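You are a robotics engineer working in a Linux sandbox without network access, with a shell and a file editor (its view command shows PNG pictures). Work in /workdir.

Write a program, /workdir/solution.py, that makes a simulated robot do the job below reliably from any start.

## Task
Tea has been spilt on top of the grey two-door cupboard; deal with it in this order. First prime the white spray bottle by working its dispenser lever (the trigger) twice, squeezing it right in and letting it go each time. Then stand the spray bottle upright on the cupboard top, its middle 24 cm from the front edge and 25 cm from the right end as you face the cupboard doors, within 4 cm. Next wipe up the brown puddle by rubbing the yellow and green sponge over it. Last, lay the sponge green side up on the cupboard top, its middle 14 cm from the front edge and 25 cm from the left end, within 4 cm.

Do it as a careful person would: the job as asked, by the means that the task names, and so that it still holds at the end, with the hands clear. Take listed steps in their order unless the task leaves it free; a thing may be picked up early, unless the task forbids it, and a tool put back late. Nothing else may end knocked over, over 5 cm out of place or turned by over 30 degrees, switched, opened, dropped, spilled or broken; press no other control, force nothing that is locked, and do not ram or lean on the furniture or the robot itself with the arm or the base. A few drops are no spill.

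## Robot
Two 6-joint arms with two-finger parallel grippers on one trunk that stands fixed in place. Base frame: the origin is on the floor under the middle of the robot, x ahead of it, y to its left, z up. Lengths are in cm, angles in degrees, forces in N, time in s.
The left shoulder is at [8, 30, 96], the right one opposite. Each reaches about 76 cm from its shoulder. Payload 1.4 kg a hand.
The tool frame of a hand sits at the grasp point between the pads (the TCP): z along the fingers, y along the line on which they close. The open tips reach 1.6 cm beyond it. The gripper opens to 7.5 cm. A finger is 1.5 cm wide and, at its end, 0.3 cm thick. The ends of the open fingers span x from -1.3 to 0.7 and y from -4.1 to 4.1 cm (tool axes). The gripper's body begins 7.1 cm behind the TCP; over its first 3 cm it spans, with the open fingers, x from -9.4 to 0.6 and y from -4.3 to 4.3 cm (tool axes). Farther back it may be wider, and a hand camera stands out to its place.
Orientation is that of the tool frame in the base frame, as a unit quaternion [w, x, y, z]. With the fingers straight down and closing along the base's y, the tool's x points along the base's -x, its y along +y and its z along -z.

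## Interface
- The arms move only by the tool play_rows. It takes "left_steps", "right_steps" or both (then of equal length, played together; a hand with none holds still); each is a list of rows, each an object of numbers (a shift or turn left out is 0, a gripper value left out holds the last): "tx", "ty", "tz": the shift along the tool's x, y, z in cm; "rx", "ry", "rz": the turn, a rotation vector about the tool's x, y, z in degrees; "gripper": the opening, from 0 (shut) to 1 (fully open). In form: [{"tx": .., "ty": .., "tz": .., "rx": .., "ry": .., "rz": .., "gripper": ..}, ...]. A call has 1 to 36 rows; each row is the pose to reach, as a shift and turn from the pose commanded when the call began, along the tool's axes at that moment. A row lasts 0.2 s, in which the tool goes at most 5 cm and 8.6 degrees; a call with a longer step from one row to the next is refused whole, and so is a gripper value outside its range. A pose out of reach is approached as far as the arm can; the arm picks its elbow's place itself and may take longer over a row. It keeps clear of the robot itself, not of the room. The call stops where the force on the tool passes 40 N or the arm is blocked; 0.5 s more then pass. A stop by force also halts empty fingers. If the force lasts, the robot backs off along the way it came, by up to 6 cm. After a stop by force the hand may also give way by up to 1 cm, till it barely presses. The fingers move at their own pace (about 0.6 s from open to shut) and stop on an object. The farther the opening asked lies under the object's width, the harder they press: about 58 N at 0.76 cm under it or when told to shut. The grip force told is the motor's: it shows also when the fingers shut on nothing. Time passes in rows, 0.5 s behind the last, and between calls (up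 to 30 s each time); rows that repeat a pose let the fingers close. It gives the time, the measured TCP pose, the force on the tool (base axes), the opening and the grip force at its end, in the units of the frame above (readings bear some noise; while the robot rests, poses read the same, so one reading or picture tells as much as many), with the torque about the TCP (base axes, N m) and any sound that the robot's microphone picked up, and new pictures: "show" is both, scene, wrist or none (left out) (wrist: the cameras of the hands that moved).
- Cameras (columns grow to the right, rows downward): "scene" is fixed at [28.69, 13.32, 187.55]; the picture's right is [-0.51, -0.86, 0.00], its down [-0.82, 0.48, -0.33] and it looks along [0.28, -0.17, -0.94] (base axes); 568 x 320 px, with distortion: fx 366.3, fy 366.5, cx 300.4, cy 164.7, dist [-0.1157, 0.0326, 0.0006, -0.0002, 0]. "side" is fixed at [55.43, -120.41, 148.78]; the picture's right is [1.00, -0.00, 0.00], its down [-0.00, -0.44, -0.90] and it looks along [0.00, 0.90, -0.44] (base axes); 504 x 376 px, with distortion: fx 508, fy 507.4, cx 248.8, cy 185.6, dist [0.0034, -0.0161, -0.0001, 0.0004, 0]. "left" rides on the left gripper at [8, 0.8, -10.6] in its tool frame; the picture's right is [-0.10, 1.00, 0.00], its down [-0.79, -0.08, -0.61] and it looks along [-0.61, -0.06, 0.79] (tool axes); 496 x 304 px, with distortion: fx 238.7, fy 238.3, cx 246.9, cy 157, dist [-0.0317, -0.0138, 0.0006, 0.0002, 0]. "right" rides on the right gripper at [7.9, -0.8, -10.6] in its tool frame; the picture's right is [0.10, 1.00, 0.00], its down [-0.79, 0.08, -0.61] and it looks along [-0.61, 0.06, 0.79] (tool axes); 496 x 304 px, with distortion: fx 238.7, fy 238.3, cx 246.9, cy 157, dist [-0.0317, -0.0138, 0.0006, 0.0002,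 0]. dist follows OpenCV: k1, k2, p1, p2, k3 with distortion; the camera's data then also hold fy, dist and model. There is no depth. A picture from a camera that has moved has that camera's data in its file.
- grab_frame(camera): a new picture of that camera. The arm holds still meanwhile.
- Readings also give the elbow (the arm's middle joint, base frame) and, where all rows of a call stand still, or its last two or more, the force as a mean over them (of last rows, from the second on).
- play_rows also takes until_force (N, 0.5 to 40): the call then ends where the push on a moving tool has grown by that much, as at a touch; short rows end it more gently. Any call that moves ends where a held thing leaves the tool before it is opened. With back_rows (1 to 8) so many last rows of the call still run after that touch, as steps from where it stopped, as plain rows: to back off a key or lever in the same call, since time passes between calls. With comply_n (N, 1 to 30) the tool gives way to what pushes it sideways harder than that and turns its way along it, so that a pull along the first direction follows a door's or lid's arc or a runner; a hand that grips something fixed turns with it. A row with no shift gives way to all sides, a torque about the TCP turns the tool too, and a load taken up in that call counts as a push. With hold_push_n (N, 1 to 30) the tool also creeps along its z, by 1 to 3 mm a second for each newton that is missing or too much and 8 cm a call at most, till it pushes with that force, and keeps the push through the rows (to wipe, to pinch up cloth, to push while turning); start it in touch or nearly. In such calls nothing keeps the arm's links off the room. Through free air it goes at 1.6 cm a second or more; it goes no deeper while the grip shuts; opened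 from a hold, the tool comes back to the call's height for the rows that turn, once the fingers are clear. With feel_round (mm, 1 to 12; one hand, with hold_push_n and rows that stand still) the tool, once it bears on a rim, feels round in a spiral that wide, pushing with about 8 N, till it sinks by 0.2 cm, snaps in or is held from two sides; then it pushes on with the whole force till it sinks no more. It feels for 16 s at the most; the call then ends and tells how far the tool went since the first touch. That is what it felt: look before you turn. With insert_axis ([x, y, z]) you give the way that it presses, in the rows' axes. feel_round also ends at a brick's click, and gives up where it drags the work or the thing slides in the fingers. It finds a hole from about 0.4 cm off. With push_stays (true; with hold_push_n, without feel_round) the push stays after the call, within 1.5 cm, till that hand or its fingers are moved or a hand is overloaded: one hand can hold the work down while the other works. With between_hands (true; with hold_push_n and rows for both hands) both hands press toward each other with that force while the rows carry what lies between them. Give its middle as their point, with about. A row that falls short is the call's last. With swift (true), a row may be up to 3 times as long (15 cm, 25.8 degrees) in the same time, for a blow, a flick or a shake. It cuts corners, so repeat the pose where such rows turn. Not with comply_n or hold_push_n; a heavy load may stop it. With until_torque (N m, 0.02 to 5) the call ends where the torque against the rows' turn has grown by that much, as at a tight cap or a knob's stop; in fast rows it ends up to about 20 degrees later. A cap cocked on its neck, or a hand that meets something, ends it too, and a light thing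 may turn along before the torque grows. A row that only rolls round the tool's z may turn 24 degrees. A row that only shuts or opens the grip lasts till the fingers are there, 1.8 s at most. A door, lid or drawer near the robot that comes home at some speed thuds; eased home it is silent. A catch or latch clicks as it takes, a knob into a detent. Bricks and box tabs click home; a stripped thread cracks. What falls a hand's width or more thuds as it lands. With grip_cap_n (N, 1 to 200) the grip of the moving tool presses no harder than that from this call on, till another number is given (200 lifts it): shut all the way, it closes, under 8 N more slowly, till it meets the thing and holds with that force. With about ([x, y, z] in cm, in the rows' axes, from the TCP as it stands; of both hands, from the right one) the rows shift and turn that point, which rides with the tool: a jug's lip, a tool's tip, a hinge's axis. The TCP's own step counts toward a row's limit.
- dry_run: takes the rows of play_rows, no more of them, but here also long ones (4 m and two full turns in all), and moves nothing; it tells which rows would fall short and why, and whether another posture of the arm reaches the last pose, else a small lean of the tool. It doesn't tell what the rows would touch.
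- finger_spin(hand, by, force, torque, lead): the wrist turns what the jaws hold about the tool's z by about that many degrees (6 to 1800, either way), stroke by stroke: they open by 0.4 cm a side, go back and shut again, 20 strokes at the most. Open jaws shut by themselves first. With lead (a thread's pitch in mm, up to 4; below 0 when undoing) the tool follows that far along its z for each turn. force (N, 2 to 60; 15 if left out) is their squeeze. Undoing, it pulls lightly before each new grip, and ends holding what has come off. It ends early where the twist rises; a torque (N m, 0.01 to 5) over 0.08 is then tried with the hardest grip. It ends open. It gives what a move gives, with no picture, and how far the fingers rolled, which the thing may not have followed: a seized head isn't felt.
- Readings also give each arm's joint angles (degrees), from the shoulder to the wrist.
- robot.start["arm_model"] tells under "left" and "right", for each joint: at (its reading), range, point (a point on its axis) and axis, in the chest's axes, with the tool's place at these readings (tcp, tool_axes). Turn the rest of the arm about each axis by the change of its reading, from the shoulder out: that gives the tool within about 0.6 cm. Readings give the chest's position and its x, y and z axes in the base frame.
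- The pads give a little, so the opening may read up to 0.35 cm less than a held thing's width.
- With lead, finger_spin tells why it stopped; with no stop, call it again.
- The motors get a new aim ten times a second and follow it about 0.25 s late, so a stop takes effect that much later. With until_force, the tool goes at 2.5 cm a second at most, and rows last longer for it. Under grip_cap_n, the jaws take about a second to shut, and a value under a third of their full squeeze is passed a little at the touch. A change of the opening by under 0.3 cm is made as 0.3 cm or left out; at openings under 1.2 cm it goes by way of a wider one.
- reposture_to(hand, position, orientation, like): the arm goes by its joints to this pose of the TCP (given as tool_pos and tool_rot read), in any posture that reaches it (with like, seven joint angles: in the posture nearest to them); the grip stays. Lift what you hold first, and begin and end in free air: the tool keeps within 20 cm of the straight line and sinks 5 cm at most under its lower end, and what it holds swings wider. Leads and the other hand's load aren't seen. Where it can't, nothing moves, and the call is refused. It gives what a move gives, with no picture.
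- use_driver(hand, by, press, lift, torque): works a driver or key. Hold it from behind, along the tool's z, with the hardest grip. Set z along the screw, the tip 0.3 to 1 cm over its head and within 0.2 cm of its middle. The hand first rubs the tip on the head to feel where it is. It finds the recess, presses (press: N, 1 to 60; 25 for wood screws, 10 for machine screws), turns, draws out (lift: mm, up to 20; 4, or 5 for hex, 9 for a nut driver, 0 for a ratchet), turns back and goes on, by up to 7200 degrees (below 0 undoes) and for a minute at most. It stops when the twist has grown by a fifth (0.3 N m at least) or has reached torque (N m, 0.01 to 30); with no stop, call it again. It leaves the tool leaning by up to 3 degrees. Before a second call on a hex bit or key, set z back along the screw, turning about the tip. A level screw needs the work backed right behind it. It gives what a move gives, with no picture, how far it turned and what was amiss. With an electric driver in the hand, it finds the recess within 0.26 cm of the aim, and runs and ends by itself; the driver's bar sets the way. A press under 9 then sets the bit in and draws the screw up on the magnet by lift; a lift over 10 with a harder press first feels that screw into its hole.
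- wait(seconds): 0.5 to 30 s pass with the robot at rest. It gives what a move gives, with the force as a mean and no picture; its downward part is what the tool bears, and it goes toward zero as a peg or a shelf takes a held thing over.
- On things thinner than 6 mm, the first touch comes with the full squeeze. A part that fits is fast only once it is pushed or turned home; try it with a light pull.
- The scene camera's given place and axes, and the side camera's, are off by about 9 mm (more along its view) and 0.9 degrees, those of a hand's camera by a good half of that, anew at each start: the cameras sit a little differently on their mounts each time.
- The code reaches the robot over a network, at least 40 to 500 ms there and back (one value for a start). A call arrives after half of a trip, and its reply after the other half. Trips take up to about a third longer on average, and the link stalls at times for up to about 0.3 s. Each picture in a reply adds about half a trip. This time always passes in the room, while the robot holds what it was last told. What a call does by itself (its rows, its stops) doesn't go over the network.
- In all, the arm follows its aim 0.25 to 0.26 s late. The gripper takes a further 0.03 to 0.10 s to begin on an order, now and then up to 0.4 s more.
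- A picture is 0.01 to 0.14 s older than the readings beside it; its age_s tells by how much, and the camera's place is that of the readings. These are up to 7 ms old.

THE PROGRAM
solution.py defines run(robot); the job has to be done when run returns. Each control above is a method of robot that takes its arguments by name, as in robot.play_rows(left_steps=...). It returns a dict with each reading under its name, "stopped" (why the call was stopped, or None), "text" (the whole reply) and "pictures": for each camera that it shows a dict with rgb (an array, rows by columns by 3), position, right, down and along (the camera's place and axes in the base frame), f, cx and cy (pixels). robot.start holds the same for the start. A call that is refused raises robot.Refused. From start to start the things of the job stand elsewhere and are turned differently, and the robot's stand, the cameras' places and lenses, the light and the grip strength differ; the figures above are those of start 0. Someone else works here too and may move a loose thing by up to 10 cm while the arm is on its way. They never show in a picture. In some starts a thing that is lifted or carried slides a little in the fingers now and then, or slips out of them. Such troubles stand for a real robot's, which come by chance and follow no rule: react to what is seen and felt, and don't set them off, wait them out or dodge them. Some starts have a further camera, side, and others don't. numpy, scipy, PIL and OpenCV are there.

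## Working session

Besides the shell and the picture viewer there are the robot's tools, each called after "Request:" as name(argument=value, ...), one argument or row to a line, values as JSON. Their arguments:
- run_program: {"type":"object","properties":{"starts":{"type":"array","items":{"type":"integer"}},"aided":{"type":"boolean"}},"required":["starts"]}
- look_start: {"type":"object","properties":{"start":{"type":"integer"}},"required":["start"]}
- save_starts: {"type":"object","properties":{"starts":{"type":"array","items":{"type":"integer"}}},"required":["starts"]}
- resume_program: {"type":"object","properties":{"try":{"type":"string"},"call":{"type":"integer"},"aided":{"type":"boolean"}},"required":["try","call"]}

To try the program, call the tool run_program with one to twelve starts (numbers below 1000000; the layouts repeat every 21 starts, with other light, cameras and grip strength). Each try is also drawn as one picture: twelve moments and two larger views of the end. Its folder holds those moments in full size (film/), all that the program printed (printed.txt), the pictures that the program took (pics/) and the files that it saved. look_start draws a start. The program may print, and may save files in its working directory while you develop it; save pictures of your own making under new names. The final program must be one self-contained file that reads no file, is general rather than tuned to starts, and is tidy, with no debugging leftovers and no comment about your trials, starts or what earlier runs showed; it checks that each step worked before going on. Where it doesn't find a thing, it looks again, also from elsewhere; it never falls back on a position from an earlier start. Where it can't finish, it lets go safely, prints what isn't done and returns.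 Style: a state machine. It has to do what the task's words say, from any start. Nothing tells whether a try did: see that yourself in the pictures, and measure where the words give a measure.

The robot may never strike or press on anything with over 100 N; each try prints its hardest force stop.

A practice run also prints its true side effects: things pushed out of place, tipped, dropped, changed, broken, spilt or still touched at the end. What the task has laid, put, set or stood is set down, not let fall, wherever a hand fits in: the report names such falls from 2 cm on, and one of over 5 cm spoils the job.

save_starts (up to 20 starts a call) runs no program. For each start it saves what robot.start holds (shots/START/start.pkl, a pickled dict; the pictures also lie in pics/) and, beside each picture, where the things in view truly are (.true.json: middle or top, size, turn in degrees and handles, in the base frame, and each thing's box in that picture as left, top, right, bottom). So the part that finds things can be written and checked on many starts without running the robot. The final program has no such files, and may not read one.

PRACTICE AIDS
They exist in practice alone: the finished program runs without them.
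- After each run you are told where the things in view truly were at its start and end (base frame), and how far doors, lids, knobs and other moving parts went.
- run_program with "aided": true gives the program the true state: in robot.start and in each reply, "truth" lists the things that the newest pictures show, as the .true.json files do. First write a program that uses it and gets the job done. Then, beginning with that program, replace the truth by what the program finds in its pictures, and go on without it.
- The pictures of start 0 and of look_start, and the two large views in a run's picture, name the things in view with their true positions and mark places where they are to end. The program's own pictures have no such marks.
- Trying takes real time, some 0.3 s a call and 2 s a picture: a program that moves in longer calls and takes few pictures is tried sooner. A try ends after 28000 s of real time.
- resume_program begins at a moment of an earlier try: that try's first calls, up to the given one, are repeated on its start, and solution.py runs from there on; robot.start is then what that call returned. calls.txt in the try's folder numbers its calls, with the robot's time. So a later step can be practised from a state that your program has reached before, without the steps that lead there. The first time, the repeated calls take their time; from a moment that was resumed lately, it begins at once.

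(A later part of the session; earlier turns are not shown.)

```bash
cd /workdir && ls parts && wc -l parts/*
```

```text
a_geom.py
b_view.py
c_models.py
d_find.py
e_arm.py
f_plan.py
g_scene.py
h_hands.py
i_job.py
x_base.py
   87 parts/a_geom.py
   98 parts/b_view.py
  162 parts/c_models.py
  223 parts/d_find.py
  182 parts/e_arm.py
  146 parts/f_plan.py
   78 parts/g_scene.py
  231 parts/h_hands.py
  166 parts/i_job.py
   57 parts/x_base.py
 1430 total
```

```bash
cd /workdir && cat parts/a_geom.py parts/b_view.py parts/c_models.py parts/d_find.py
```

```text
import itertools
import math
from collections import Counter
from dataclasses import dataclass, replace
from enum import Enum, auto

import cv2
import numpy as np
from scipy.spatial import cKDTree
from scipy.spatial.transform import Rotation

TOP_Z = 80.0
TOP_DEPTH, TOP_LENGTH = 40.0, 80.0
UP = np.array([0.0, 0.0, 1.0])


# ---------------------------------------------------------------- geometry

def rot(vector):
    return Rotation.from_rotvec(np.radians(vector)).as_matrix()


def rotvec(matrix):
    return np.degrees(Rotation.from_matrix(matrix).as_rotvec())


def yawed(angle):
    c, s = np.cos(np.radians(angle)), np.sin(np.radians(angle))
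    return np.array([[c, -s, 0.0], [s, c, 0.0], [0.0, 0.0, 1.0]])


def wrap(angle, period=360.0):
    return (angle + period / 2) % period - period / 2


def heading(vector):
    return float(np.degrees(np.arctan2(vector[1], vector[0])))


def gap(a, b):
    """Distance between two points as seen from above."""
    return float(np.hypot(a[0] - b[0], a[1] - b[1]))


class Pose:
    """A rigid transform: position p and rotation matrix R."""

    def __init__(self, p=(0.0, 0.0, 0.0), R=None):
        self.p = np.array(p, float)
        self.R = np.eye(3) if R is None else R

    def __matmul__(self, other):
        return Pose(self.p + self.R @ other.p, self.R @ other.R)

    def inverse(self):
        return Pose(-self.R.T @ self.p, self.R.T)

    def apply(self, points):
        return np.asarray(points, float) @ self.R.T + self.p

    def shifted(self, shift):
        return Pose(self.p + shift, self.R)

    def blend(self, other, share):
        turn = rotvec(other.R @ self.R.T)
        return Pose(self.p + share * (other.p - self.p), rot(share * turn) @ self.R)

    @property
    def yaw(self):
        return heading(self.R[:, 0])

    @property
    def tilt(self):
        return float(np.degrees(np.arccos(np.clip(self.R[2, 2], -1, 1))))


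def standing(xy, yaw):
    """The pose of a thing that rests on the cupboard top."""
    return Pose([xy[0], xy[1], TOP_Z], yawed(yaw))


def levelled(pose, pivot, axis):
    """A pose set upright about one of its own points, but for a small tilt about an axis."""
    R = rot(axis * np.clip(rotvec(pose.R @ yawed(-pose.yaw)) @ axis, -6, 6)) @ yawed(pose.yaw)
    return Pose(pose.apply(pivot) - R @ pivot, R)


# ---------------------------------------------------------------- pictures

def ramp(value, low, high):
    return np.clip((value - low) / (high - low), 0.0, 1.0)


def blur(image, sigma):
    return cv2.GaussianBlur(image.astype(np.float32), (0, 0), sigma)


def grown(mask, radius):
    disc = cv2.getStructuringElement(cv2.MORPH_ELLIPSE, (2 * radius + 1, 2 * radius + 1))
    return cv2.dilate(mask.astype(np.uint8), disc) > 0


def blobs(mask, least):
    """The pixels (column, row) of each patch of a mask, largest patch first."""
    count, labels, stats, _ = cv2.connectedComponentsWithStats(mask.astype(np.uint8))
    order = sorted(range(1, count), key=lambda k: -stats[k, cv2.CC_STAT_AREA])
    return [np.argwhere(labels == k)[:, ::-1] for k in order if stats[k, cv2.CC_STAT_AREA] >= least]


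def balanced(rgb):
    """The picture with its colour cast removed; its prevailing grey becomes (1, 1, 1)."""
    pixels = blur(rgb, 2.0)[::3, ::3].reshape(-1, 3) + 1.0
    pixels = pixels[(pixels[:, 1] > np.percentile(pixels[:, 1], 35)) & (pixels.max(axis=1) < 250)]
    tint = np.log(pixels[:, [0, 2]] / pixels[:, [1]])
    counts, reds, blues = np.histogram2d(*tint.T, bins=60, range=[[-0.35, 0.25], [-0.17, 0.43]])
    i, j = np.unravel_index(np.argmax(blur(counts, 1.5)), counts.shape)
    nearest = np.argsort(np.hypot(tint[:, 0] - reds[i] - 0.005, tint[:, 1] - blues[j] - 0.005))
    return (rgb / pixels[nearest[:len(nearest) // 4]].mean(axis=0)).astype(np.float32)


def teal(image):
    r, g, b = cv2.split(image + 0.03)
    return ramp(1 - r / g, 0.12, 0.58) * ramp(b / g, 0.72, 0.84) * ramp(b / g, 1.38, 1.22)


def green(image):
    r, g, b = cv2.split(image + 0.03)
    return ramp(1 - r / g, 0.04, 0.26) * ramp(1 - b / g, 0.10, 0.19)


def yellow(image):
    r, g, b = cv2.split(image + 0.03)
    return ramp(1 - b / g, 0.15, 0.45) * ramp(r / g, 0.74, 0.96)


class View:
    """A picture with its camera; pose is the camera's (right, down, along)."""

    def __init__(self, picture):
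        self.image = balanced(np.asarray(picture["rgb"])[..., :3])
        self.pose = Pose(picture["position"],
                         np.column_stack([picture[key] for key in ("right", "down", "along")]))
        self.focal = np.array([picture["f"], picture.get("fy", picture["f"])], float)
        self.centre = np.array([picture["cx"], picture["cy"]], float)
        self.dist = np.array(picture.get("dist", np.zeros(5)), float)
        self.size = np.array(self.image.shape[1::-1])
        self.clear = np.ones(self.image.shape[:2], np.float32)

    def project(self, points):
        local = (np.asarray(points, float) - self.pose.p) @ self.pose.R
        depth = np.maximum(local[..., 2], 0.5)
        x, y = local[..., 0] / depth, local[..., 1] / depth
        k1, k2, p1, p2, k3 = self.dist
        r2 = np.minimum(x * x + y * y, 2.5)
        k = 1 + r2 * (k1 + r2 * (k2 + r2 * k3))
        bent = np.stack([x * k + 2 * p1 * x * y + p2 * (r2 + 2 * x * x),
                         y * k + p1 * (r2 + 2 * y * y) + 2 * p2 * x * y], axis=-1)
        return np.clip(bent * self.focal + self.centre, -3000, 3000)

    def rays(self, pixels):
        flat = (np.asarray(pixels, float).reshape(-1, 1, 2) - self.centre) / self.focal
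        xy = cv2.undistortPoints(flat, np.eye(3), self.dist)[:, 0]
        return np.column_stack([xy, np.ones(len(xy))]) @ self.pose.R.T

    def on_level(self, pixels, z):
        rays = self.rays(pixels)
        return self.pose.p + rays * ((z - self.pose.p[2]) / np.minimum(rays[:, 2:], -1e-3))

    def sample(self, layer, points):
        """Values of a picture layer at a grid of points, zero outside the picture."""
        where = self.project(points).astype(np.float32)
        return cv2.remap(layer, where[..., 0], where[..., 1], cv2.INTER_LINEAR)

    def mask_out(self, points):
        """Marks the pixels within the outline of some points as hidden."""
        self.clear = self.clear.copy()
        cv2.fillConvexPoly(self.clear, cv2.convexHull(self.project(points).astype(np.int32)), 0.0)

    def balance_on(self, points):
        """Makes the prevailing colour at a grid of points the picture's grey."""
        colours = self.sample(blur(self.image, 1.5), points)[self.sample(self.clear, points) > 0.99]
        if len(colours) > 50:
            self.image = self.image / np.median(colours, axis=0)


# ---------------------------------------------------------------- shapes of the things

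def ring(a, b, z):
    angles = np.arange(20) * np.pi / 10
    return np.column_stack([a * np.cos(angles), b * np.sin(angles), np.full(20, z)])


def drum(radius, bottom, top):
    return np.vstack([ring(radius, radius, bottom), ring(radius, radius, top)])


def slab(outline, half_width):
    return np.array([(x, y, z) for x, z in outline for y in (-half_width, half_width)])


def block(xs, ys, zs):
    return np.array(list(itertools.product(xs, ys, zs)), float)


def rounded_block(half_x, half_y, bottom, top, radius=0.6):
    corners = block((radius - half_x, half_x - radius), (radius - half_y, half_y - radius), (0,))
    return np.vstack([drum(radius, bottom, top) + corner for corner in corners])


@dataclass
class Part:
    """A convex piece of a thing with its share of each of the thing's two colours."""
    points: np.ndarray
    colour: tuple
    storey: tuple

    def nearness(self, eye):
        flat = self.points[:, :2]
        aside = np.maximum(np.maximum(flat.min(axis=0) - eye[:2], eye[:2] - flat.max(axis=0)), 0)
        return -max(self.storey[0] - eye[2], eye[2] - self.storey[1], 0), -np.hypot(*aside)


# The bottle's frame: origin in the middle of its foot, x towards the nozzle.
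BOTTLE_HEAD = [
    Part(drum(1.41, 17.8, 20.64), (0, 0.5), (17.8, 20.5)),
    Part(drum(1.48, 20.64, 22.39), (1, 0), (20.5, 22.5)),
    Part(drum(0.98, 22.39, 23.45), (1, 0), (22.5, 23.5)),
    Part(slab([(3.28, 24.19), (3.75, 24.38), (4.44, 22), (4.07, 22)], 0.56), (1, 0), (22, 23.5)),
    Part(slab([(3.93, 20.1), (4.23, 20.1), (4.44, 22), (4.07, 22)], 0.59), (1, 0), (19.9, 22)),
    Part(slab([(-3.4, 23.45), (1.16, 23.45), (4.3, 24.53), (4.3, 26.9), (-2.5, 26.7)], 1.0),
         (0, 1), (23.5, 27)),
    Part(slab([(-3.5, 23.45), (-1.64, 23.45), (-3.2, 22.6), (-3.7, 22.9)], 1.0),
         (0, 1), (22.5, 23.5)),
    Part(block((4.3, 5.5), (-0.66, 0.66), (24.95, 26.19)), (1, 0), (23.5, 27)),
]
BOTTLE = BOTTLE_HEAD + [
    Part(np.vstack([ring(5.3, 2.8, 10.5), ring(1.44, 1.44, 17.8)]), (0, 0.7), (10.5, 17.8)),
    Part(np.vstack([ring(5.3, 2.8, 0), ring(5.3, 2.8, 10.5)]), (0, 0.35), (0, 10.5)),
    Part(block((-4.3, 4.3), (2.3, 2.9), (1, 9)), (0.6, 0.1), (0, 10.5)),
    Part(block((-4.3, 4.3), (-2.9, -2.3), (1, 9)), (0.2, 0.2), (0, 10.5)),
]
COLLAR = np.array([0.0, 0.0, 21.9])
NOZZLE = np.array([4.9, 0.0, 25.6])

# The sponge's frame: origin in the middle of its underside, x along its length.
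SPONGE_HALF_LENGTH, SPONGE_HEIGHT = 4.5, 3.2
SPONGE_MIDDLE = np.array([0.0, 0.0, 2.0])
SPONGE = [
    Part(rounded_block(4.5, 3.0, 0.0, 2.4), (0, 1), (0.0, 2.4)),
    Part(rounded_block(4.5, 3.0, 2.4, 3.15), (1, 0), (2.4, 3.2)),
]


@dataclass
class Match:
    """A fitted pose, how much of the picture it explains, and how closely (1 is perfect)."""
    pose: Pose
    gain: float
    quality: float


class Matcher:
    """Fits the pose of a known shape to colour layers of a picture by drawing and comparing."""

    def __init__(self, view, parts, layers, fineness=4):
        self.view, self.parts, self.fineness = view, parts, fineness
        self.layers = np.dstack(layers)
        self.points = np.vstack([part.points for part in parts])
        self.cuts = np.cumsum([len(part.points) for part in parts])[:-1]
        self.pivot = (self.points.min(axis=0) + self.points.max(axis=0)) / 2

    def window(self, pose, margin):
        pixels = self.view.project(pose.apply(self.points))
        low = np.clip(pixels.min(axis=0) - margin, 0, self.view.size - 2).astype(int)
        high = np.clip(pixels.max(axis=0) + margin, low + 2, self.view.size).astype(int)
        return slice(low[1], high[1]), slice(low[0], high[0])

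    def seen(self, window):
        return self.layers[window] * self.view.clear[window][..., None]

    def drawn(self, pose, window):
        rows, columns, depth = self.layers[window].shape
        corner = (window[1].start, window[0].start)
        pixels = (self.view.project(pose.apply(self.points)) - corner + 0.5) * self.fineness - 0.5
        outlines = np.split((pixels * 16).astype(np.int32), self.cuts)
        eye = pose.inverse().apply(self.view.pose.p)
        canvas = np.zeros((rows * self.fineness, columns * self.fineness, depth), np.uint8)
        for part, outline in sorted(zip(self.parts, outlines), key=lambda e: e[0].nearness(eye)):
            cv2.fillConvexPoly(canvas, cv2.convexHull(outline),
                               [255 * share for share in part.colour], shift=4)
        small = cv2.resize(canvas, (columns, rows), interpolation=cv2.INTER_AREA)
        return small.reshape(rows, columns, depth) * self.view.clear[window][..., None] / 255

    def centred(self, pose, reach=5.0):
        """The pose shifted across the view onto the colours that lie within reach of it."""
        scale = np.linalg.norm(pose.apply(self.pivot) - self.view.pose.p) / self.view.focal[0]
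        middles = []
        for window, layers in ((self.window(pose, reach / scale), self.seen),
                               (self.window(pose, 2), lambda own: self.drawn(pose, own))):
            moments = cv2.moments((layers(window).sum(axis=2) > 0.6).astype(np.uint8))
            if moments["m00"] < 20:
                return pose
            middles.append([moments["m10"] / moments["m00"] + window[1].start,
                            moments["m01"] / moments["m00"] + window[0].start])
        return pose.shifted(self.view.pose.R[:, :2] @ np.subtract(*middles) * scale)

    def rate(self, pose, sigma=1.0):
        window = self.window(pose, 3 * sigma + 2)
        seen, drawn = blur(self.seen(window), sigma), blur(self.drawn(pose, window), sigma)
        both, own = 2 * float((seen * drawn).sum()), float((drawn * drawn).sum())
        return Match(pose, both - own, both / (own + float((seen * seen).sum()) + 1e-6))

    def fit(self, guess, spread, sigmas, rounds=3):
        """Gauss-Newton from a guess; spread is the doubt in x, y, z and the turns about them."""
        middle = guess.apply(self.pivot)

        def posed(change):
            R = rot(change[3:]) @ guess.R
            return Pose(middle + change[:3] - R @ self.pivot, R)

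        spread = np.array(spread, float)
        free = np.flatnonzero(spread)
        pixel = np.linalg.norm(middle - self.view.pose.p) / self.view.focal[0]
        steps = 0.8 * pixel * np.array([1, 1, 1, 15, 15, 15])
        change = np.zeros(6)
        for sigma in np.repeat(sigmas, rounds):
            window = self.window(posed(change), 3 * sigma + 3)
            misfit = blur(self.drawn(posed(change), window) - self.seen(window), sigma).ravel()
            slopes = np.array([
                blur(self.drawn(posed(change + step), window)
                     - self.drawn(posed(change - step), window), sigma).ravel() / (2 * step.sum())
                for step in np.diag(steps)[free]])
            pull = (0.3 + 0.02 * float(misfit @ misfit)) / spread[free] ** 2
            move = np.linalg.solve(slopes @ slopes.T + np.diag(pull),
                                   slopes @ misfit + pull * change[free])
            change[free] -= move / max(1.0, np.abs(move / steps[free]).max() / (3 * sigma))
        return self.rate(posed(change))


def best(matches, count=1):
    return sorted(matches, key=lambda match: -match.gain)[:count]


def accepted(matches, least_quality):
    return next((match.pose for match in best(matches) if match.quality > least_quality), None)


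# ---------------------------------------------------------------- finding things

class Plan:
    """A grid of points on a level surface; rows run along x and columns along y."""

    def __init__(self, low, high, z=TOP_Z, cell=0.25):
        self.cell = cell
        self.xs, self.ys = np.arange(low[0], high[0], cell), np.arange(low[1], high[1], cell)
        x, y = np.meshgrid(self.xs, self.ys, indexing="ij")
        self.points = np.dstack([x, y, np.full_like(x, z)])

    def places(self, blob):
        return self.points[blob[:, 1], blob[:, 0]]


class Top:
    """The cupboard top, given by its corners: front right, front left, back left, back right."""

    def __init__(self, corners):
        own = np.float32([[0, 0], [0, TOP_LENGTH], [TOP_DEPTH, TOP_LENGTH], [TOP_DEPTH, 0]])
        self.corners = np.array(corners, float)
        self.warp = cv2.getPerspectiveTransform(own, np.float32(corners))

    def place(self, from_front, from_right):
        x, y, w = self.warp @ [from_front, from_right, 1.0]
        return np.array([x / w, y / w, TOP_Z])

    def inset(self, points):
        """How far points lie inside the nearest edge."""
        own = (np.multiply(points, [1, 1, 0]) + UP) @ np.linalg.inv(self.warp).T
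        own = own[..., :2] / own[..., 2:]
        return np.minimum(own, [TOP_DEPTH, TOP_LENGTH] - own).min(axis=-1)

    def plan(self, z=TOP_Z):
        return Plan(self.corners.min(axis=0) - 4, self.corners.max(axis=0) + 4, z)


def edge_maps(view, plan, axis, reach):
    """For edges across an axis of a plan: evidence of steps, of thin dark lines, and of bare
    grey. The axis comes first in the maps; reach is an edge's half width in cells."""
    light = np.log(view.sample(view.image, plan.points) + 0.08)
    unseen = (view.sample(view.clear, plan.points) < 0.99) | (blur(light @ [-1, 0, 1], 2) > 0.45)
    known = ~grown(np.pad(unseen[1:-1, 1:-1], 1, constant_values=True), 3 + 3 * reach)
    if axis == 1:
        light, known = light.transpose(1, 0, 2), known.T
    light = cv2.GaussianBlur(light, (0, 0), sigmaX=5.0, sigmaY=0.9)

    def beside(layer, cells):
        return np.roll(layer, cells, axis=0), np.roll(layer, -cells, axis=0)

    step = np.sqrt((np.subtract(*beside(light, reach)) ** 2).mean(axis=2))
    step = np.maximum(step - np.add(*beside(step, 2 + 2 * reach)) / 2, 0)
    line = np.maximum((np.minimum(*beside(light, 2 + reach)) - light).mean(axis=2), 0)
    plain = ramp(np.abs(light[..., 1] - 0.05), 0.4, 0.22) * ramp(np.ptp(light, axis=2), 0.16, 0.08)
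    return np.array([step / (step + 0.03) * known, line / (line + 0.03) * known, plain])


def opposite_edges(maps, across, along, span, width, doubt, marks):
    """The two best lines about a width apart, each as (offset, slope). marks holds evidence
    for each line where the span begins and ends, and for the middle where it begins."""
    columns = np.flatnonzero((along > span[0]) & (along < span[1]))[::3]
    slopes = np.arange(-0.1, 0.101, 0.005)
    cell = across[1] - across[0]
    lean = np.round(slopes[:, None] * (along[columns] - np.mean(span)) / cell).astype(int)
    rows = np.clip(np.arange(len(across))[:, None, None] + lean, 0, len(across) - 1)
    first, second = [maps[k][rows, columns].mean(axis=2) - 8 * slopes ** 2
                     + marks[2 * k][rows[..., 0]] + marks[2 * k + 1][rows[..., -1]] for k in (0, 1)]
    splay = 0.02 * ((slopes[:, None] - slopes) / 0.015) ** 2
    choices = []
    for apart in range(int((width - 3.5 * doubt) / cell), int((width + 3.5 * doubt) / cell) + 1):
        score = first[:-apart, :, None] + second[apart:, None, :] - splay
        score += marks[4][(rows[:-apart, :, None, 0] + rows[apart:, None, :, 0]) // 2]
        i, a, b = np.unravel_index(np.argmax(score), score.shape)
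        choices.append((score[i, a, b] - 0.03 * ((apart * cell - width) / doubt) ** 2,
                        (across[i], slopes[a]), (across[i + apart], slopes[b])))
    score, *lines = max(choices)
    return score, [(offset - slope * np.mean(span), slope) for offset, slope in lines]


def find_top(views):
    """The cupboard top in pictures of one fixed camera. Its front edge is the dark gap behind
    the doors, and the doors part in its middle."""
    plan = Plan((30, -75), (115, 75))
    eye = views[0].pose.p
    slant = abs(eye[1]) / (eye[2] - TOP_Z)
    step, line, plain = np.mean([edge_maps(view, plan, 0, 1) for view in views], axis=0)
    front = (line + 0.5 * np.roll(step, 8, axis=0)) * np.roll(plain, -5, axis=0)
    back = step * np.roll(plain, 5, axis=0)
    reach = int(1.3 + 1.3 * slant)
    step, line, plain = np.mean([edge_maps(view, plan, 1, reach) for view in views], axis=0)
    right, left = [step * np.roll(plain, way * (3 + 2 * reach), axis=0) for way in (-1, 1)]
    columns = np.arange(len(plan.ys))
    onset = np.r_[np.linspace(0, 1, 16), -np.linspace(1, 0, 16)] / 8

    def along(evidence, edge, shift=0.0):
        rows = np.searchsorted(plan.xs[:-1], edge[0] + edge[1] * plan.ys + shift - plan.cell / 2)
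        return cv2.dilate(evidence, np.ones((3, 3)))[rows, columns]

    span = (-30.0, 30.0)
    for _ in range(2):
        long_score, sides = opposite_edges((front, back), plan.xs, plan.ys, span, TOP_DEPTH,
                                           0.5 + 0.3 * slant, np.zeros((5, len(plan.xs))))
        begins = [0.3 * np.convolve(along(*pair), onset, "same") for pair in zip((front, back), sides)]
        marks = [*begins, -begins[0], -begins[1], 0.5 * along(line.T, sides[0], -1.0)]
        end_score, ends = opposite_edges((right, left), plan.ys, plan.xs, (sides[0][0], sides[1][0]),
                                         TOP_LENGTH, 0.9 + 1.2 * slant, marks)
        span = [offset + slope * (sides[0][0] + sides[1][0]) / 2 for offset, slope in ends]
    if min(long_score, end_score) < 0.45:
        return None
    return Top([np.linalg.solve([[1, -sides[i][1]], [-ends[j][1], 1]], [sides[i][0], ends[j][0]])
                for i, j in ((0, 0), (0, 1), (1, 1), (1, 0))])


ON_THE_TOP = (3, 3, 0, 0, 0, 30)


def find_bottle(view, top):
    """The standing spray bottle in a picture of the whole cupboard top."""
    colour = teal(view.image)
    matcher = Matcher(view, BOTTLE, [colour, ramp(view.image.min(axis=2), 1.05, 1.6)], 3)
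    guesses = []
    for blob in blobs(blur(colour, 0.7) > 0.35, 4)[:14]:
        for feature in (COLLAR, NOZZLE):
            spot = view.on_level(blob.mean(axis=0), TOP_Z + feature[2])[0]
            if top.inset(spot) > -6:
                guesses += [standing(spot - yawed(yaw) @ feature, yaw) for yaw in range(0, 360, 20)]
    rough = best([matcher.rate(guess, 1.5) for guess in guesses], 14)
    fits = [matcher.fit(match.pose, ON_THE_TOP, (1.5, 0.8)) for match in rough]
    head = Matcher(view, BOTTLE_HEAD, [colour], 3)
    for match in fits:
        match.gain += 2 * head.rate(match.pose).gain
    return accepted(fits, 0.4)


def find_sponge(view, top):
    """The sponge, green side up, in a picture of the whole cupboard top."""
    colour = green(view.image)
    matcher = Matcher(view, SPONGE, [colour, yellow(view.image) * grown(colour > 0.5, 12)])
    plan = top.plan(TOP_Z + SPONGE_HEIGHT)
    fits = [matcher.fit(standing(plan.places(blob).mean(axis=0), yaw), ON_THE_TOP, (2.5, 1.0))
            for blob in blobs(blur(view.sample(colour, plan.points), 1.5) > 0.5, 120)[:2]
            for yaw in range(0, 180, 45)]
    return accepted(fits, 0.85)


def find_tea(view, top):
    """The patches of tea on the cupboard top, largest first, each as points a cell apart."""
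    image = blur(view.image, 1.0)
    r, g, b = cv2.split(image + 0.03)
    sponge = (green(image) > 0.5) | (b < 0.6 * g)
    bare = ~grown(sponge | (g < 0.3) | (g > 1.4), 3) * view.clear
    plan = top.plan()
    bare = (view.sample(bare, plan.points) > 0.99) & (top.inset(plan.points) > 2.0)
    tint = view.sample((r - b) / g, plan.points)
    ground = bare & (np.abs(tint) < 0.08)
    tint = (tint - blur(tint * ground, 20) / (blur(ground, 20) + 1e-3)) * bare
    return [plan.places(blob) for blob in blobs(tint > 0.09, 4)
            if tint[blob[:, 1], blob[:, 0]].max() > 0.14]


def near_fit(matcher, expected, pivot, turns, sigma, least_quality):
    """A thing's pose in a hand camera's picture, sought about the expected pose. Of its tilt
    only the part about the line of sight is kept, which tells how the hand is rolled."""
    ahead = yawed(heading(expected.p - matcher.view.pose.p))[:, 0]
    doubt = 12 if len(turns) > 1 else 0
    guesses = [matcher.centred(Pose(expected.p + farther * ahead, yawed(expected.yaw + turn)))
               for farther in (-3, 0, 3) for turn in turns]
    rough = best([matcher.rate(guess, 3 * sigma) for guess in [expected, *guesses]], 4)
    closer = [matcher.fit(match.pose, (3, 3, 2, 3, 3, doubt), (4 * sigma, 2 * sigma), 2)
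              for match in rough]
    for match in closer:
        match.gain *= 1 - 0.0005 * abs(wrap(match.pose.yaw - expected.yaw))
    guess = levelled(best(closer)[0].pose, pivot, ahead)
    found = accepted([matcher.fit(guess, (3, 3, 3, 3, 3, doubt), (2 * sigma, sigma))], least_quality)
    return found and levelled(found, pivot, ahead)


def bottle_at_hand(view, expected):
    """The bottle's pose from its teal collar, trigger and nozzle."""
    matcher = Matcher(view, BOTTLE_HEAD, [teal(blur(view.image, 0.5))])
    return near_fit(matcher, expected, COLLAR, range(-180, 180, 15), 1.0, 0.8)


def sponge_at_hand(view, expected):
    """The sponge's pose; seen edge on, it keeps the yaw that is expected."""
    image = blur(view.image, 0.8)
    matcher = Matcher(view, SPONGE, [green(image), ramp(yellow(image), 0.3, 0.9)], 2)
    edge_on = view.pose.p[2] - expected.p[2] < SPONGE_HEIGHT + 5
    return near_fit(matcher, expected, SPONGE_MIDDLE, (0,) if edge_on else range(-90, 90, 15), 1.5, 0.85)


FINGERTIPS = np.array([[0.7, -3.95, 1.6], [0.7, 3.95, 1.6]])


def find_fingers(view, tool):
    """From the open fingers against a light ground: the camera's shift on its mount, in tool
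    axes, and the mask of the pixels that the fingers leave clear."""
    light = blur(view.image.mean(axis=2), 0.8)
    expected = view.project(tool.apply(FINGERTIPS))
    hidden = np.zeros(light.shape, bool)
    tips = []
    for column, row in expected.astype(int):
        patch = light[row - 35:row + 55, column - 45:column + 45]
        level = np.percentile(patch, (4, 70)).mean()
        fingers = [blob for blob in blobs(patch < level, 150) if blob[:, 1].max() == len(patch) - 1]
        if not fingers or fingers[0][:, 1].min() == 0:
            return None
        end = fingers[0][fingers[0][:, 1] <= fingers[0][:, 1].min() + 2]
        tips.append(end.mean(axis=0) + (column - 45, row - 35 - 1.5))
        for blob in blobs(light < level, 2000):
            if blob[:, 1].max() == len(light) - 1:
                hidden[blob[:, 1], blob[:, 0]] = True
    hidden[:int(min(tip[1] for tip in tips)) - 2] = False
    rays = view.rays(tips) @ tool.R
    across = [np.eye(3) - np.outer(ray, ray) / (ray @ ray) for ray in rays]
    eye = np.linalg.solve(sum(across), sum(a @ tip for a, tip in zip(across, FINGERTIPS)))
    shift = eye - tool.inverse().apply(view.pose.p)
    miss = np.linalg.norm(across[0] @ (FINGERTIPS[0] - eye))
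    if np.linalg.norm(shift) > 2.5 or miss > 0.25:
        return None
    return shift, (~grown(hidden, 2)).astype(np.float32)
```

```bash
cd /workdir && cat parts/e_arm.py parts/f_plan.py parts/g_scene.py
```

```text
# ---------------------------------------------------------------- the arms

SIDES = {"left": 1, "right": -1}
FULL_OPENING = 7.5
ROW_TIME = 0.2
SHOULDER_OUT, UPPER_ARM, FOREARM, WRIST = 2.0, 26.4, 25.22, 7.4
WRIST_ZERO = math.radians(76.24)
WRIST_TO_TOOL = np.array([4.4, 0.0, 16.63])
STIFFNESS = np.array([8000.0, 8000.0, 10000.0, 1000.0, 1000.0, 1000.0])  # N cm a radian
LEVEL = np.array([[0.0, 0.0, 1.0], [0.0, 1.0, 0.0], [-1.0, 0.0, 0.0]])


class Setback(Exception):
    """A step did not work out; the job looks again and has another go."""


def aim(azimuth, pitch=0.0, lean=0.0):
    """Tool axes for fingers that head along an azimuth, pitched down and leaning sideways."""
    return yawed(azimuth) @ rot([lean, 0, 0]) @ rot([0, pitch, 0]) @ LEVEL


def shoulder(hand):
    return np.array([6.0, 30.0 * SIDES[hand], 96.0])


def joints_for(hand, pose):
    """The six joint angles, in radians, that bring the tool to a pose."""
    across, closing, along = pose.R.T
    x, y, z = pose.apply(-WRIST_TO_TOOL) - shoulder(hand)
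    turn = math.atan2(y, x)
    outward, sideways, _ = yawed(math.degrees(turn)).T
    pitch = math.atan2(-along[2], along @ outward)
    out, up = math.hypot(x, y) - SHOULDER_OUT - WRIST * math.cos(pitch), z + WRIST * math.sin(pitch)
    cosine = (out ** 2 + up ** 2 - UPPER_ARM ** 2 - FOREARM ** 2) / (2 * UPPER_ARM * FOREARM)
    elbow = math.acos(max(-1.0, min(1.0, cosine)))
    lift = math.atan2(out, up) - math.atan2(FOREARM * math.sin(elbow),
                                            UPPER_ARM + FOREARM * math.cos(elbow))
    return np.array([turn, lift, elbow, pitch - lift - elbow + WRIST_ZERO,
                     math.asin(max(-1.0, min(1.0, along @ sideways))),
                     math.atan2(across @ sideways, closing @ sideways)])


def pose_for(hand, joints):
    turn, lift, elbow, bend, swing, roll = joints
    pitch = lift + elbow + bend - WRIST_ZERO
    lengths, angles = [UPPER_ARM, FOREARM, WRIST], [lift, lift + elbow, pitch + np.pi / 2]
    plane = Pose(shoulder(hand), yawed(math.degrees(turn)))
    wrist = Pose([SHOULDER_OUT + np.sin(angles) @ lengths, 0.0, np.cos(angles) @ lengths],
                 rot([0, math.degrees(pitch), 0]) @ yawed(math.degrees(swing)) @ LEVEL
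                 @ yawed(math.degrees(roll)))
    return plane @ wrist @ Pose(WRIST_TO_TOOL)


def levers(joints):
    """How many cm the tool rises for a radian of each joint."""
    def height(_, lift, elbow, bend, swing, roll):
        pitch = lift + elbow + bend - WRIST_ZERO
        drop, _, length = WRIST_TO_TOOL
        ahead = WRIST + length * math.cos(swing) - drop * math.sin(roll) * math.sin(swing)
        return (UPPER_ARM * math.cos(lift) + FOREARM * math.cos(lift + elbow)
                - ahead * math.sin(pitch) - drop * math.cos(roll) * math.cos(pitch))

    return np.array([height(*joints + step) - height(*joints) for step in 1e-3 * np.eye(6)]) / 1e-3


def braced(hand, pose, load):
    """The joint angles to ask for so that the soft joints hold a pose under a weight in N."""
    joints = joints_for(hand, pose)
    return joints + load * levers(joints) / STIFFNESS if load else joints


def slack(hand, pose, load=0.0):
    """Roughly how many cm a tool pose lies within the arm's reach and joint ranges."""
    _, _, elbow, bend, swing, roll = np.degrees(braced(hand, pose, load))
    stretch = (UPPER_ARM + FOREARM) * (1 - math.cos(math.radians(elbow / 2))) if elbow > 5 else -5.0
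    return min(stretch, min(88 - abs(bend), 88 - abs(swing), 112 - abs(roll), 155 - elbow) / 4)


def travel_time(start, end, speed, turn_rate=33.0):
    return max(np.linalg.norm(end.p - start.p) / speed,
               np.linalg.norm(rotvec(end.R @ start.R.T)) / turn_rate, 1e-3)


def route(start, waypoints, speed, least_time=0.0):
    """Poses a row apart along straight legs, with a gentle start and stop."""
    corners = [start, *waypoints]
    times = np.cumsum([0.0] + [travel_time(a, b, speed) for a, b in zip(corners, waypoints)])
    count = max(math.ceil(max(times[-1], least_time) / ROW_TIME), 2)
    paces = [1 / 3, 2 / 3] + [1.0] * (count - 2) + [2 / 3, 1 / 3]
    marks = np.interp(np.cumsum(paces) * times[-1] / count, times, range(len(times)))
    legs = np.minimum(marks.astype(int), len(waypoints) - 1)
    return [corners[leg].blend(corners[leg + 1], mark - leg) for leg, mark in zip(legs, marks)]


class Arm:
    """One arm with its gripper and camera. It keeps track of the commanded pose, which lies off
    the measured one by what the load and the joints' friction take up."""

    def __init__(self, robot, hand):
        self.robot, self.hand = robot, hand
        self.reading = robot.start
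        self.command, self.load = self.pose, 0.0
        self.mount_shift, self.clear = np.zeros(3), None

    @property
    def pose(self):
        w, *axis = self.reading[f"{self.hand}_tool_rot"]
        return Pose(self.reading[f"{self.hand}_tool_pos"], Rotation.from_quat([*axis, w]).as_matrix())

    @property
    def width(self):
        return self.reading[f"{self.hand}_width"]

    @property
    def squeeze(self):
        return self.reading[f"{self.hand}_finger_force"]

    def play(self, commands, opening=None):
        """Plays poses as rows; tells whether all of them ran."""
        for first in range(0, len(commands), 36):
            batch = commands[first:first + 36]
            steps = [self.command.inverse() @ command for command in batch]
            rows = [dict(zip(("tx", "ty", "tz", "rx", "ry", "rz"), map(float, [*s.p, *rotvec(s.R)])))
                    for s in steps]
            if opening is not None:
                rows[0]["gripper"] = opening / FULL_OPENING
            self.reading = self.robot.play_rows(**{f"{self.hand}_steps": rows})
            if self.reading["stopped"] or "out of reach" in self.reading["text"]:
                self.command, self.load = self.pose, 0.0
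                return False
            self.command = batch[-1]
        return True

    def move(self, *waypoints, speed=18.0, load=None, fine=False):
        """Goes through waypoints while the weight borne changes to load. A fine move keeps the
        command's lead over the tool, any other lets it fade."""
        load = self.load if load is None else load
        poses = route(self.pose, waypoints, speed, 0.3 * abs(load - self.load))
        lead = joints_for(self.hand, self.command) - braced(self.hand, self.pose, self.load)
        commands = [self.command]
        for count, pose in enumerate(poses, 1):
            rest = 1 - count / len(poses)
            joints = braced(self.hand, pose, load + rest * (self.load - load))
            last, following = commands[-1], pose_for(self.hand, joints + lead * (1 if fine else rest))
            rows = math.ceil(travel_time(last, following, 24.0, 42.0) / ROW_TIME)
            commands += [last.blend(following, (row + 1) / rows) for row in range(rows)]
        if not self.play(commands[1:]):
            raise Setback(self.reading["stopped"] or "the arm fell short")
        self.load = load

    def settle(self, target, within=0.3, tries=4):
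        """Takes up what the joints' friction has left of the way to a target."""
        for _ in range(tries):
            if np.linalg.norm(target.p - self.pose.p) < within:
                break
            self.move(target, speed=4.0, fine=True)

    def grip(self, opening):
        """Works the fingers on the spot; tells what was heard meanwhile."""
        heard = ""
        for _ in range(3):
            finished = self.play([self.command] * 2, opening)
            heard += str(self.reading.get("heard") or "")
            if finished:
                break
        return heard

    def look(self):
        view = View(self.robot.grab_frame(camera=self.hand)["pictures"][self.hand])
        view.pose = view.pose.shifted(self.pose.R @ self.mount_shift)
        if self.clear is not None:
            view.clear = self.clear
        return view

    def calibrate(self):
        """Finds how the camera sits against the open fingers."""
        found = find_fingers(self.look(), self.pose)
        if found:
            self.mount_shift, self.clear = self.mount_shift + found[0], found[1]
        return found is not None


# ---------------------------------------------------------------- ways to hold the things

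# Points on the surfaces of the things and of an open hand, to judge the room between them.
BOTTLE_SKIN = np.vstack([drum(1.5, 18, 21)[::4], ring(3.4, 2.1, 14)[::2],
                         block((-3.6, -1, 2, 5.4), (-1, 1), (23, 27)),
                         *[ring(5.3, 2.9, z) for z in (0, 3.5, 7, 10.5)]])
SPONGE_SKIN = block(np.linspace(-4.5, 4.5, 6), np.linspace(-3, 3, 4), (0, SPONGE_HEIGHT))
HAND_SKIN = np.vstack([block((0,), (-4.1, 4.1), (1.6, -1)),
                       block((-4, 0), (-6.2, 6.2), (-4,)),
                       block((-9.4, -4.4, 0.6), (-4.5, 0, 4.5), (-7, -11, -15, -19)),
                       block((7, 10), (-2, 2), (-11.5,))])
LEAST_ROOM = 2.0
LEAST_SLACK = 0.5


@dataclass(eq=False)
class Hold:
    """A hand's pose in a thing's frame, and the stations from which it looks on its way in."""
    hand: str
    tool: Pose
    stations: list
    weight: float
    dislike: float

    def straight_out(self, radius, azimuth):
        """The thing's place at a distance from the shoulder, the hand heading straight out."""
        return standing(shoulder(self.hand) + radius * yawed(azimuth)[:, 0],
                        azimuth - heading(self.tool.R[:, 2]))


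def holds(point, azimuth, short, stations, pitch=0.0, lean=0.0, weight=0.0, dislike=0.0):
    """A hold for each hand, short of a point; stations are (back, up) from the hold."""
    ahead = yawed(azimuth)[:, 0]
    tool = Pose(np.array(point) - short * ahead, aim(azimuth, pitch, lean))
    poses = [tool.shifted(up * UP - back * ahead) for back, up in stations]
    return [Hold(hand, tool, poses, weight, dislike) for hand in SIDES]


BOTTLE_STATIONS = ((20, 0), (13, 0), (8, 0), (4, 0))
SPONGE_STATIONS = ((13, 7), (8, 3), (7.5, 0.5), (3.5, 0.2))

# From the side, one finger behind the collar and one before the trigger.
TRIGGER_HOLDS = [hold for side, skew in itertools.product((-90, 90), (-8, 0, 8))
                 for hold in holds((1.4, 0, 19.8), side + skew, 0.3, BOTTLE_STATIONS + ((0, 0),),
                                   dislike=abs(skew) / 8)]
# Under the collar, from the sides on which the fingers miss the trigger and the head's tail.
NECK_HOLDS = [hold for azimuth, pitch in itertools.product((*range(-90, 91, 15), 180), (-12, -5, 2))
              for hold in holds((0, 0, 18.7), azimuth, 0.4, BOTTLE_STATIONS, pitch, weight=11.0,
                                dislike=(pitch + 12) / 7 * (0 < abs(azimuth) < 70))]
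# Across the sponge's width from either end; a lean adds reach where it lies crosswise.
FLAT_HOLDS, LEANING_HOLDS = [
    [hold for end, pitch, short, lean in itertools.product((0, 180), (47, 41), (0, 1.2), leans)
     for hold in holds((0, 0, 2.4 + abs(lean) / 18), end, short, SPONGE_STATIONS, pitch, lean,
                       dislike=(47 - pitch) / 6 + short + abs(lean) / 4)]
    for leans in ((0,), (-15, -8, 8, 15))]


@dataclass(eq=False)
class Thing:
    """A loose thing: how it is found from afar and from near, and how it is picked up."""
    name: str
    find: callable
    at_hand: callable
    skin: np.ndarray
    holds: list
    opening: float
    closing: float
    held_widths: tuple
    lookout: tuple


SPRAY = Thing("spray bottle", find_bottle, bottle_at_hand, BOTTLE_SKIN, NECK_HOLDS,
              opening=5.4, closing=0.0, held_widths=(2.3, 3.9), lookout=(100, 0))
PAD = Thing("sponge", find_sponge, sponge_at_hand, SPONGE_SKIN, FLAT_HOLDS + LEANING_HOLDS,
            opening=FULL_OPENING, closing=3.4, held_widths=(2.8, 6.3), lookout=(97, 55))


class Obstacles:
    """What a hand and its load have to keep away from."""

    def __init__(self, skins):
        self.tree = cKDTree(np.vstack([np.empty((0, 3)), *skins]))

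    def room(self, points):
        return min(float(self.tree.query(points, distance_upper_bound=10)[0].min()), 10.0)

    def way(self, hand, start, end, skin, wanted=4.0):
        """Waypoints to a pose that bend towards the shoulder as far as the room requires."""
        middle = start.blend(end, 0.5)
        inward = -yawed(heading(middle.p - shoulder(hand)))[:, 0]

        def merit(bend):
            poses = route(start, [middle.shifted(bend * inward), end], 15.0)
            room = np.minimum([self.room(pose.apply(skin)) for pose in poses], wanted)
            spare = min(LEAST_SLACK, *[slack(hand, pose) for pose in poses])
            return room.min() + room.mean() + 5 * spare - 0.02 * abs(bend)

        return middle.shifted(max((0, 3, 6, 10, 14, -3, -6, -10), key=merit) * inward), end


def strain(hold, place, obstacles):
    """How awkward it is to take or leave a thing at a place with a hold; inf if it can't be."""
    tool, before = place @ hold.tool, place @ hold.stations[2]
    spare = slack(hold.hand, tool, hold.weight)
    if spare < 2 * LEAST_SLACK or slack(hold.hand, before) < 2 * LEAST_SLACK:
        return math.inf
    room = obstacles.room(np.vstack([tool.apply(HAND_SKIN), before.apply(HAND_SKIN)]))
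    if room < LEAST_ROOM / 2:
        return math.inf
    aside = wrap(heading(tool.R[:, 2]) - heading(tool.p - shoulder(hold.hand)))
    return hold.dislike + 4 / spare + 4 / room + (aside / 45) ** 2


def cheapest(options):
    """The (cost, choice) pair of least cost, or (inf, None) if none is feasible."""
    return min([(math.inf, None), *options], key=lambda option: option[0])


def best_hold(uses, place, obstacles):
    """uses tells for each hold what it would cost to do the intended work with it."""
    return cheapest((cost + strain(hold, place, obstacles), hold)
                    for hold, cost in uses.items() if cost < math.inf)


def rubbing_lanes(hold, stain, top, obstacles):
    """Arcs of sponge places about the shoulder that cover a stain, the middle one first."""
    x, y, _ = (stain - shoulder(hold.hand)).T
    radii, angles = np.hypot(x, y), np.degrees(np.arctan2(y, x))
    half = max(np.ptp(radii) / 2 + 2.5 - SPONGE_HALF_LENGTH, 1.5)
    lanes = []
    for offset in sorted(np.linspace(-half, half, 1 + 2 * math.ceil(half / 4)), key=abs):
        lane = []
        for angle in np.linspace(angles.min() - 3, angles.max() + 3, 9):
            for radius in (radii.min() + radii.max()) / 2 + offset - np.arange(0, 6, 0.5):
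                place = hold.straight_out(radius, angle)
                tool = place @ hold.tool
                skin = np.vstack([place.apply(SPONGE_SKIN), tool.apply(HAND_SKIN)])
                if (slack(hold.hand, tool.shifted(2 * UP)) > LEAST_SLACK and top.inset(place.p) > 3
                        and obstacles.room(skin) > LEAST_ROOM):
                    lane.append(place)
                    break
        if len(lane) > 2:
            lanes.append(lane)
    return lanes


# ---------------------------------------------------------------- what is known of the scene

class Scene:
    """The cupboard top, the tea and the things' last known places. The scene camera sits a
    little off its stated place, so what it shows is shifted to agree with the hands' cameras."""

    def __init__(self, robot):
        self.robot = robot
        self.shift, self.aligned = np.zeros(3), False
        self.views = {camera: [self.prepared(picture, camera)]
                      for camera, picture in robot.start["pictures"].items() if camera not in SIDES}
        self.top = None
        self.stain = np.empty((0, 3))
        self.places = {}
        self.seen_near = set()

    def prepared(self, picture, camera):
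        view = View(picture)
        view.balance_on(Plan((55, -35), (90, 35), cell=1.0).points)
        if camera == "scene":
            view.pose = view.pose.shifted(self.shift)
        return view

    def look(self, camera="scene"):
        view = self.prepared(self.robot.grab_frame(camera=camera)["pictures"][camera], camera)
        self.views[camera].append(view)
        return view

    def align(self, shift):
        shift = shift * [1, 1, 0]
        self.shift, self.aligned = self.shift + shift, True
        self.top = Top(self.top.corners + shift[:2])
        self.stain = self.stain + shift
        for view in self.views["scene"]:
            view.pose = view.pose.shifted(shift)
        for thing in self.places.keys() - self.seen_near:
            self.places[thing] = self.places[thing].shifted(shift)

    def note_near(self, thing, place):
        """Records what a hand has found: a thing's place, or that it is not where it was."""
        if place is None:
            self.places.pop(thing, None)
            self.seen_near.discard(thing)
        else:
            self.places[thing] = standing(place.p, place.yaw)
            self.seen_near.add(thing)

    def survey(self, thing):
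        """A thing's place after a new look with the scene camera; None if it is not known."""
        found = thing.find(self.look(), self.top)
        if found and thing in self.seen_near and gap(found.p, self.places[thing].p) < 6:
            self.align(self.places[thing].p - found.p)
        elif found:
            self.places[thing] = found
            self.seen_near.discard(thing)
        return self.places.get(thing)

    def tea(self, view):
        """The patches of tea in a picture, leaving out the coloured things."""
        for thing, place in self.places.items():
            view.mask_out(place.apply(thing.skin * [1.3, 1.5, 1.0]))
        return find_tea(view, self.top)

    def obstacles(self, apart_from=None):
        return Obstacles([place.apply(thing.skin) for thing, place in self.places.items()
                          if thing is not apart_from])

    def free_places(self, thing, keep_clear=()):
        """Dry places on the near half of the top where a thing may be left for a moment."""
        others, wet = self.obstacles(thing), Obstacles([self.stain, *keep_clear])
        for from_front, from_right, yaw in itertools.product(
                (8, 11, 15), range(12, 69, 4), range(0, 360 if thing is SPRAY else 180, 20)):
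            place = standing(self.top.place(from_front, from_right), yaw)
            skin = place.apply(thing.skin)
            if others.room(skin) > 5 and wet.room(skin) > 3:
                yield place
```

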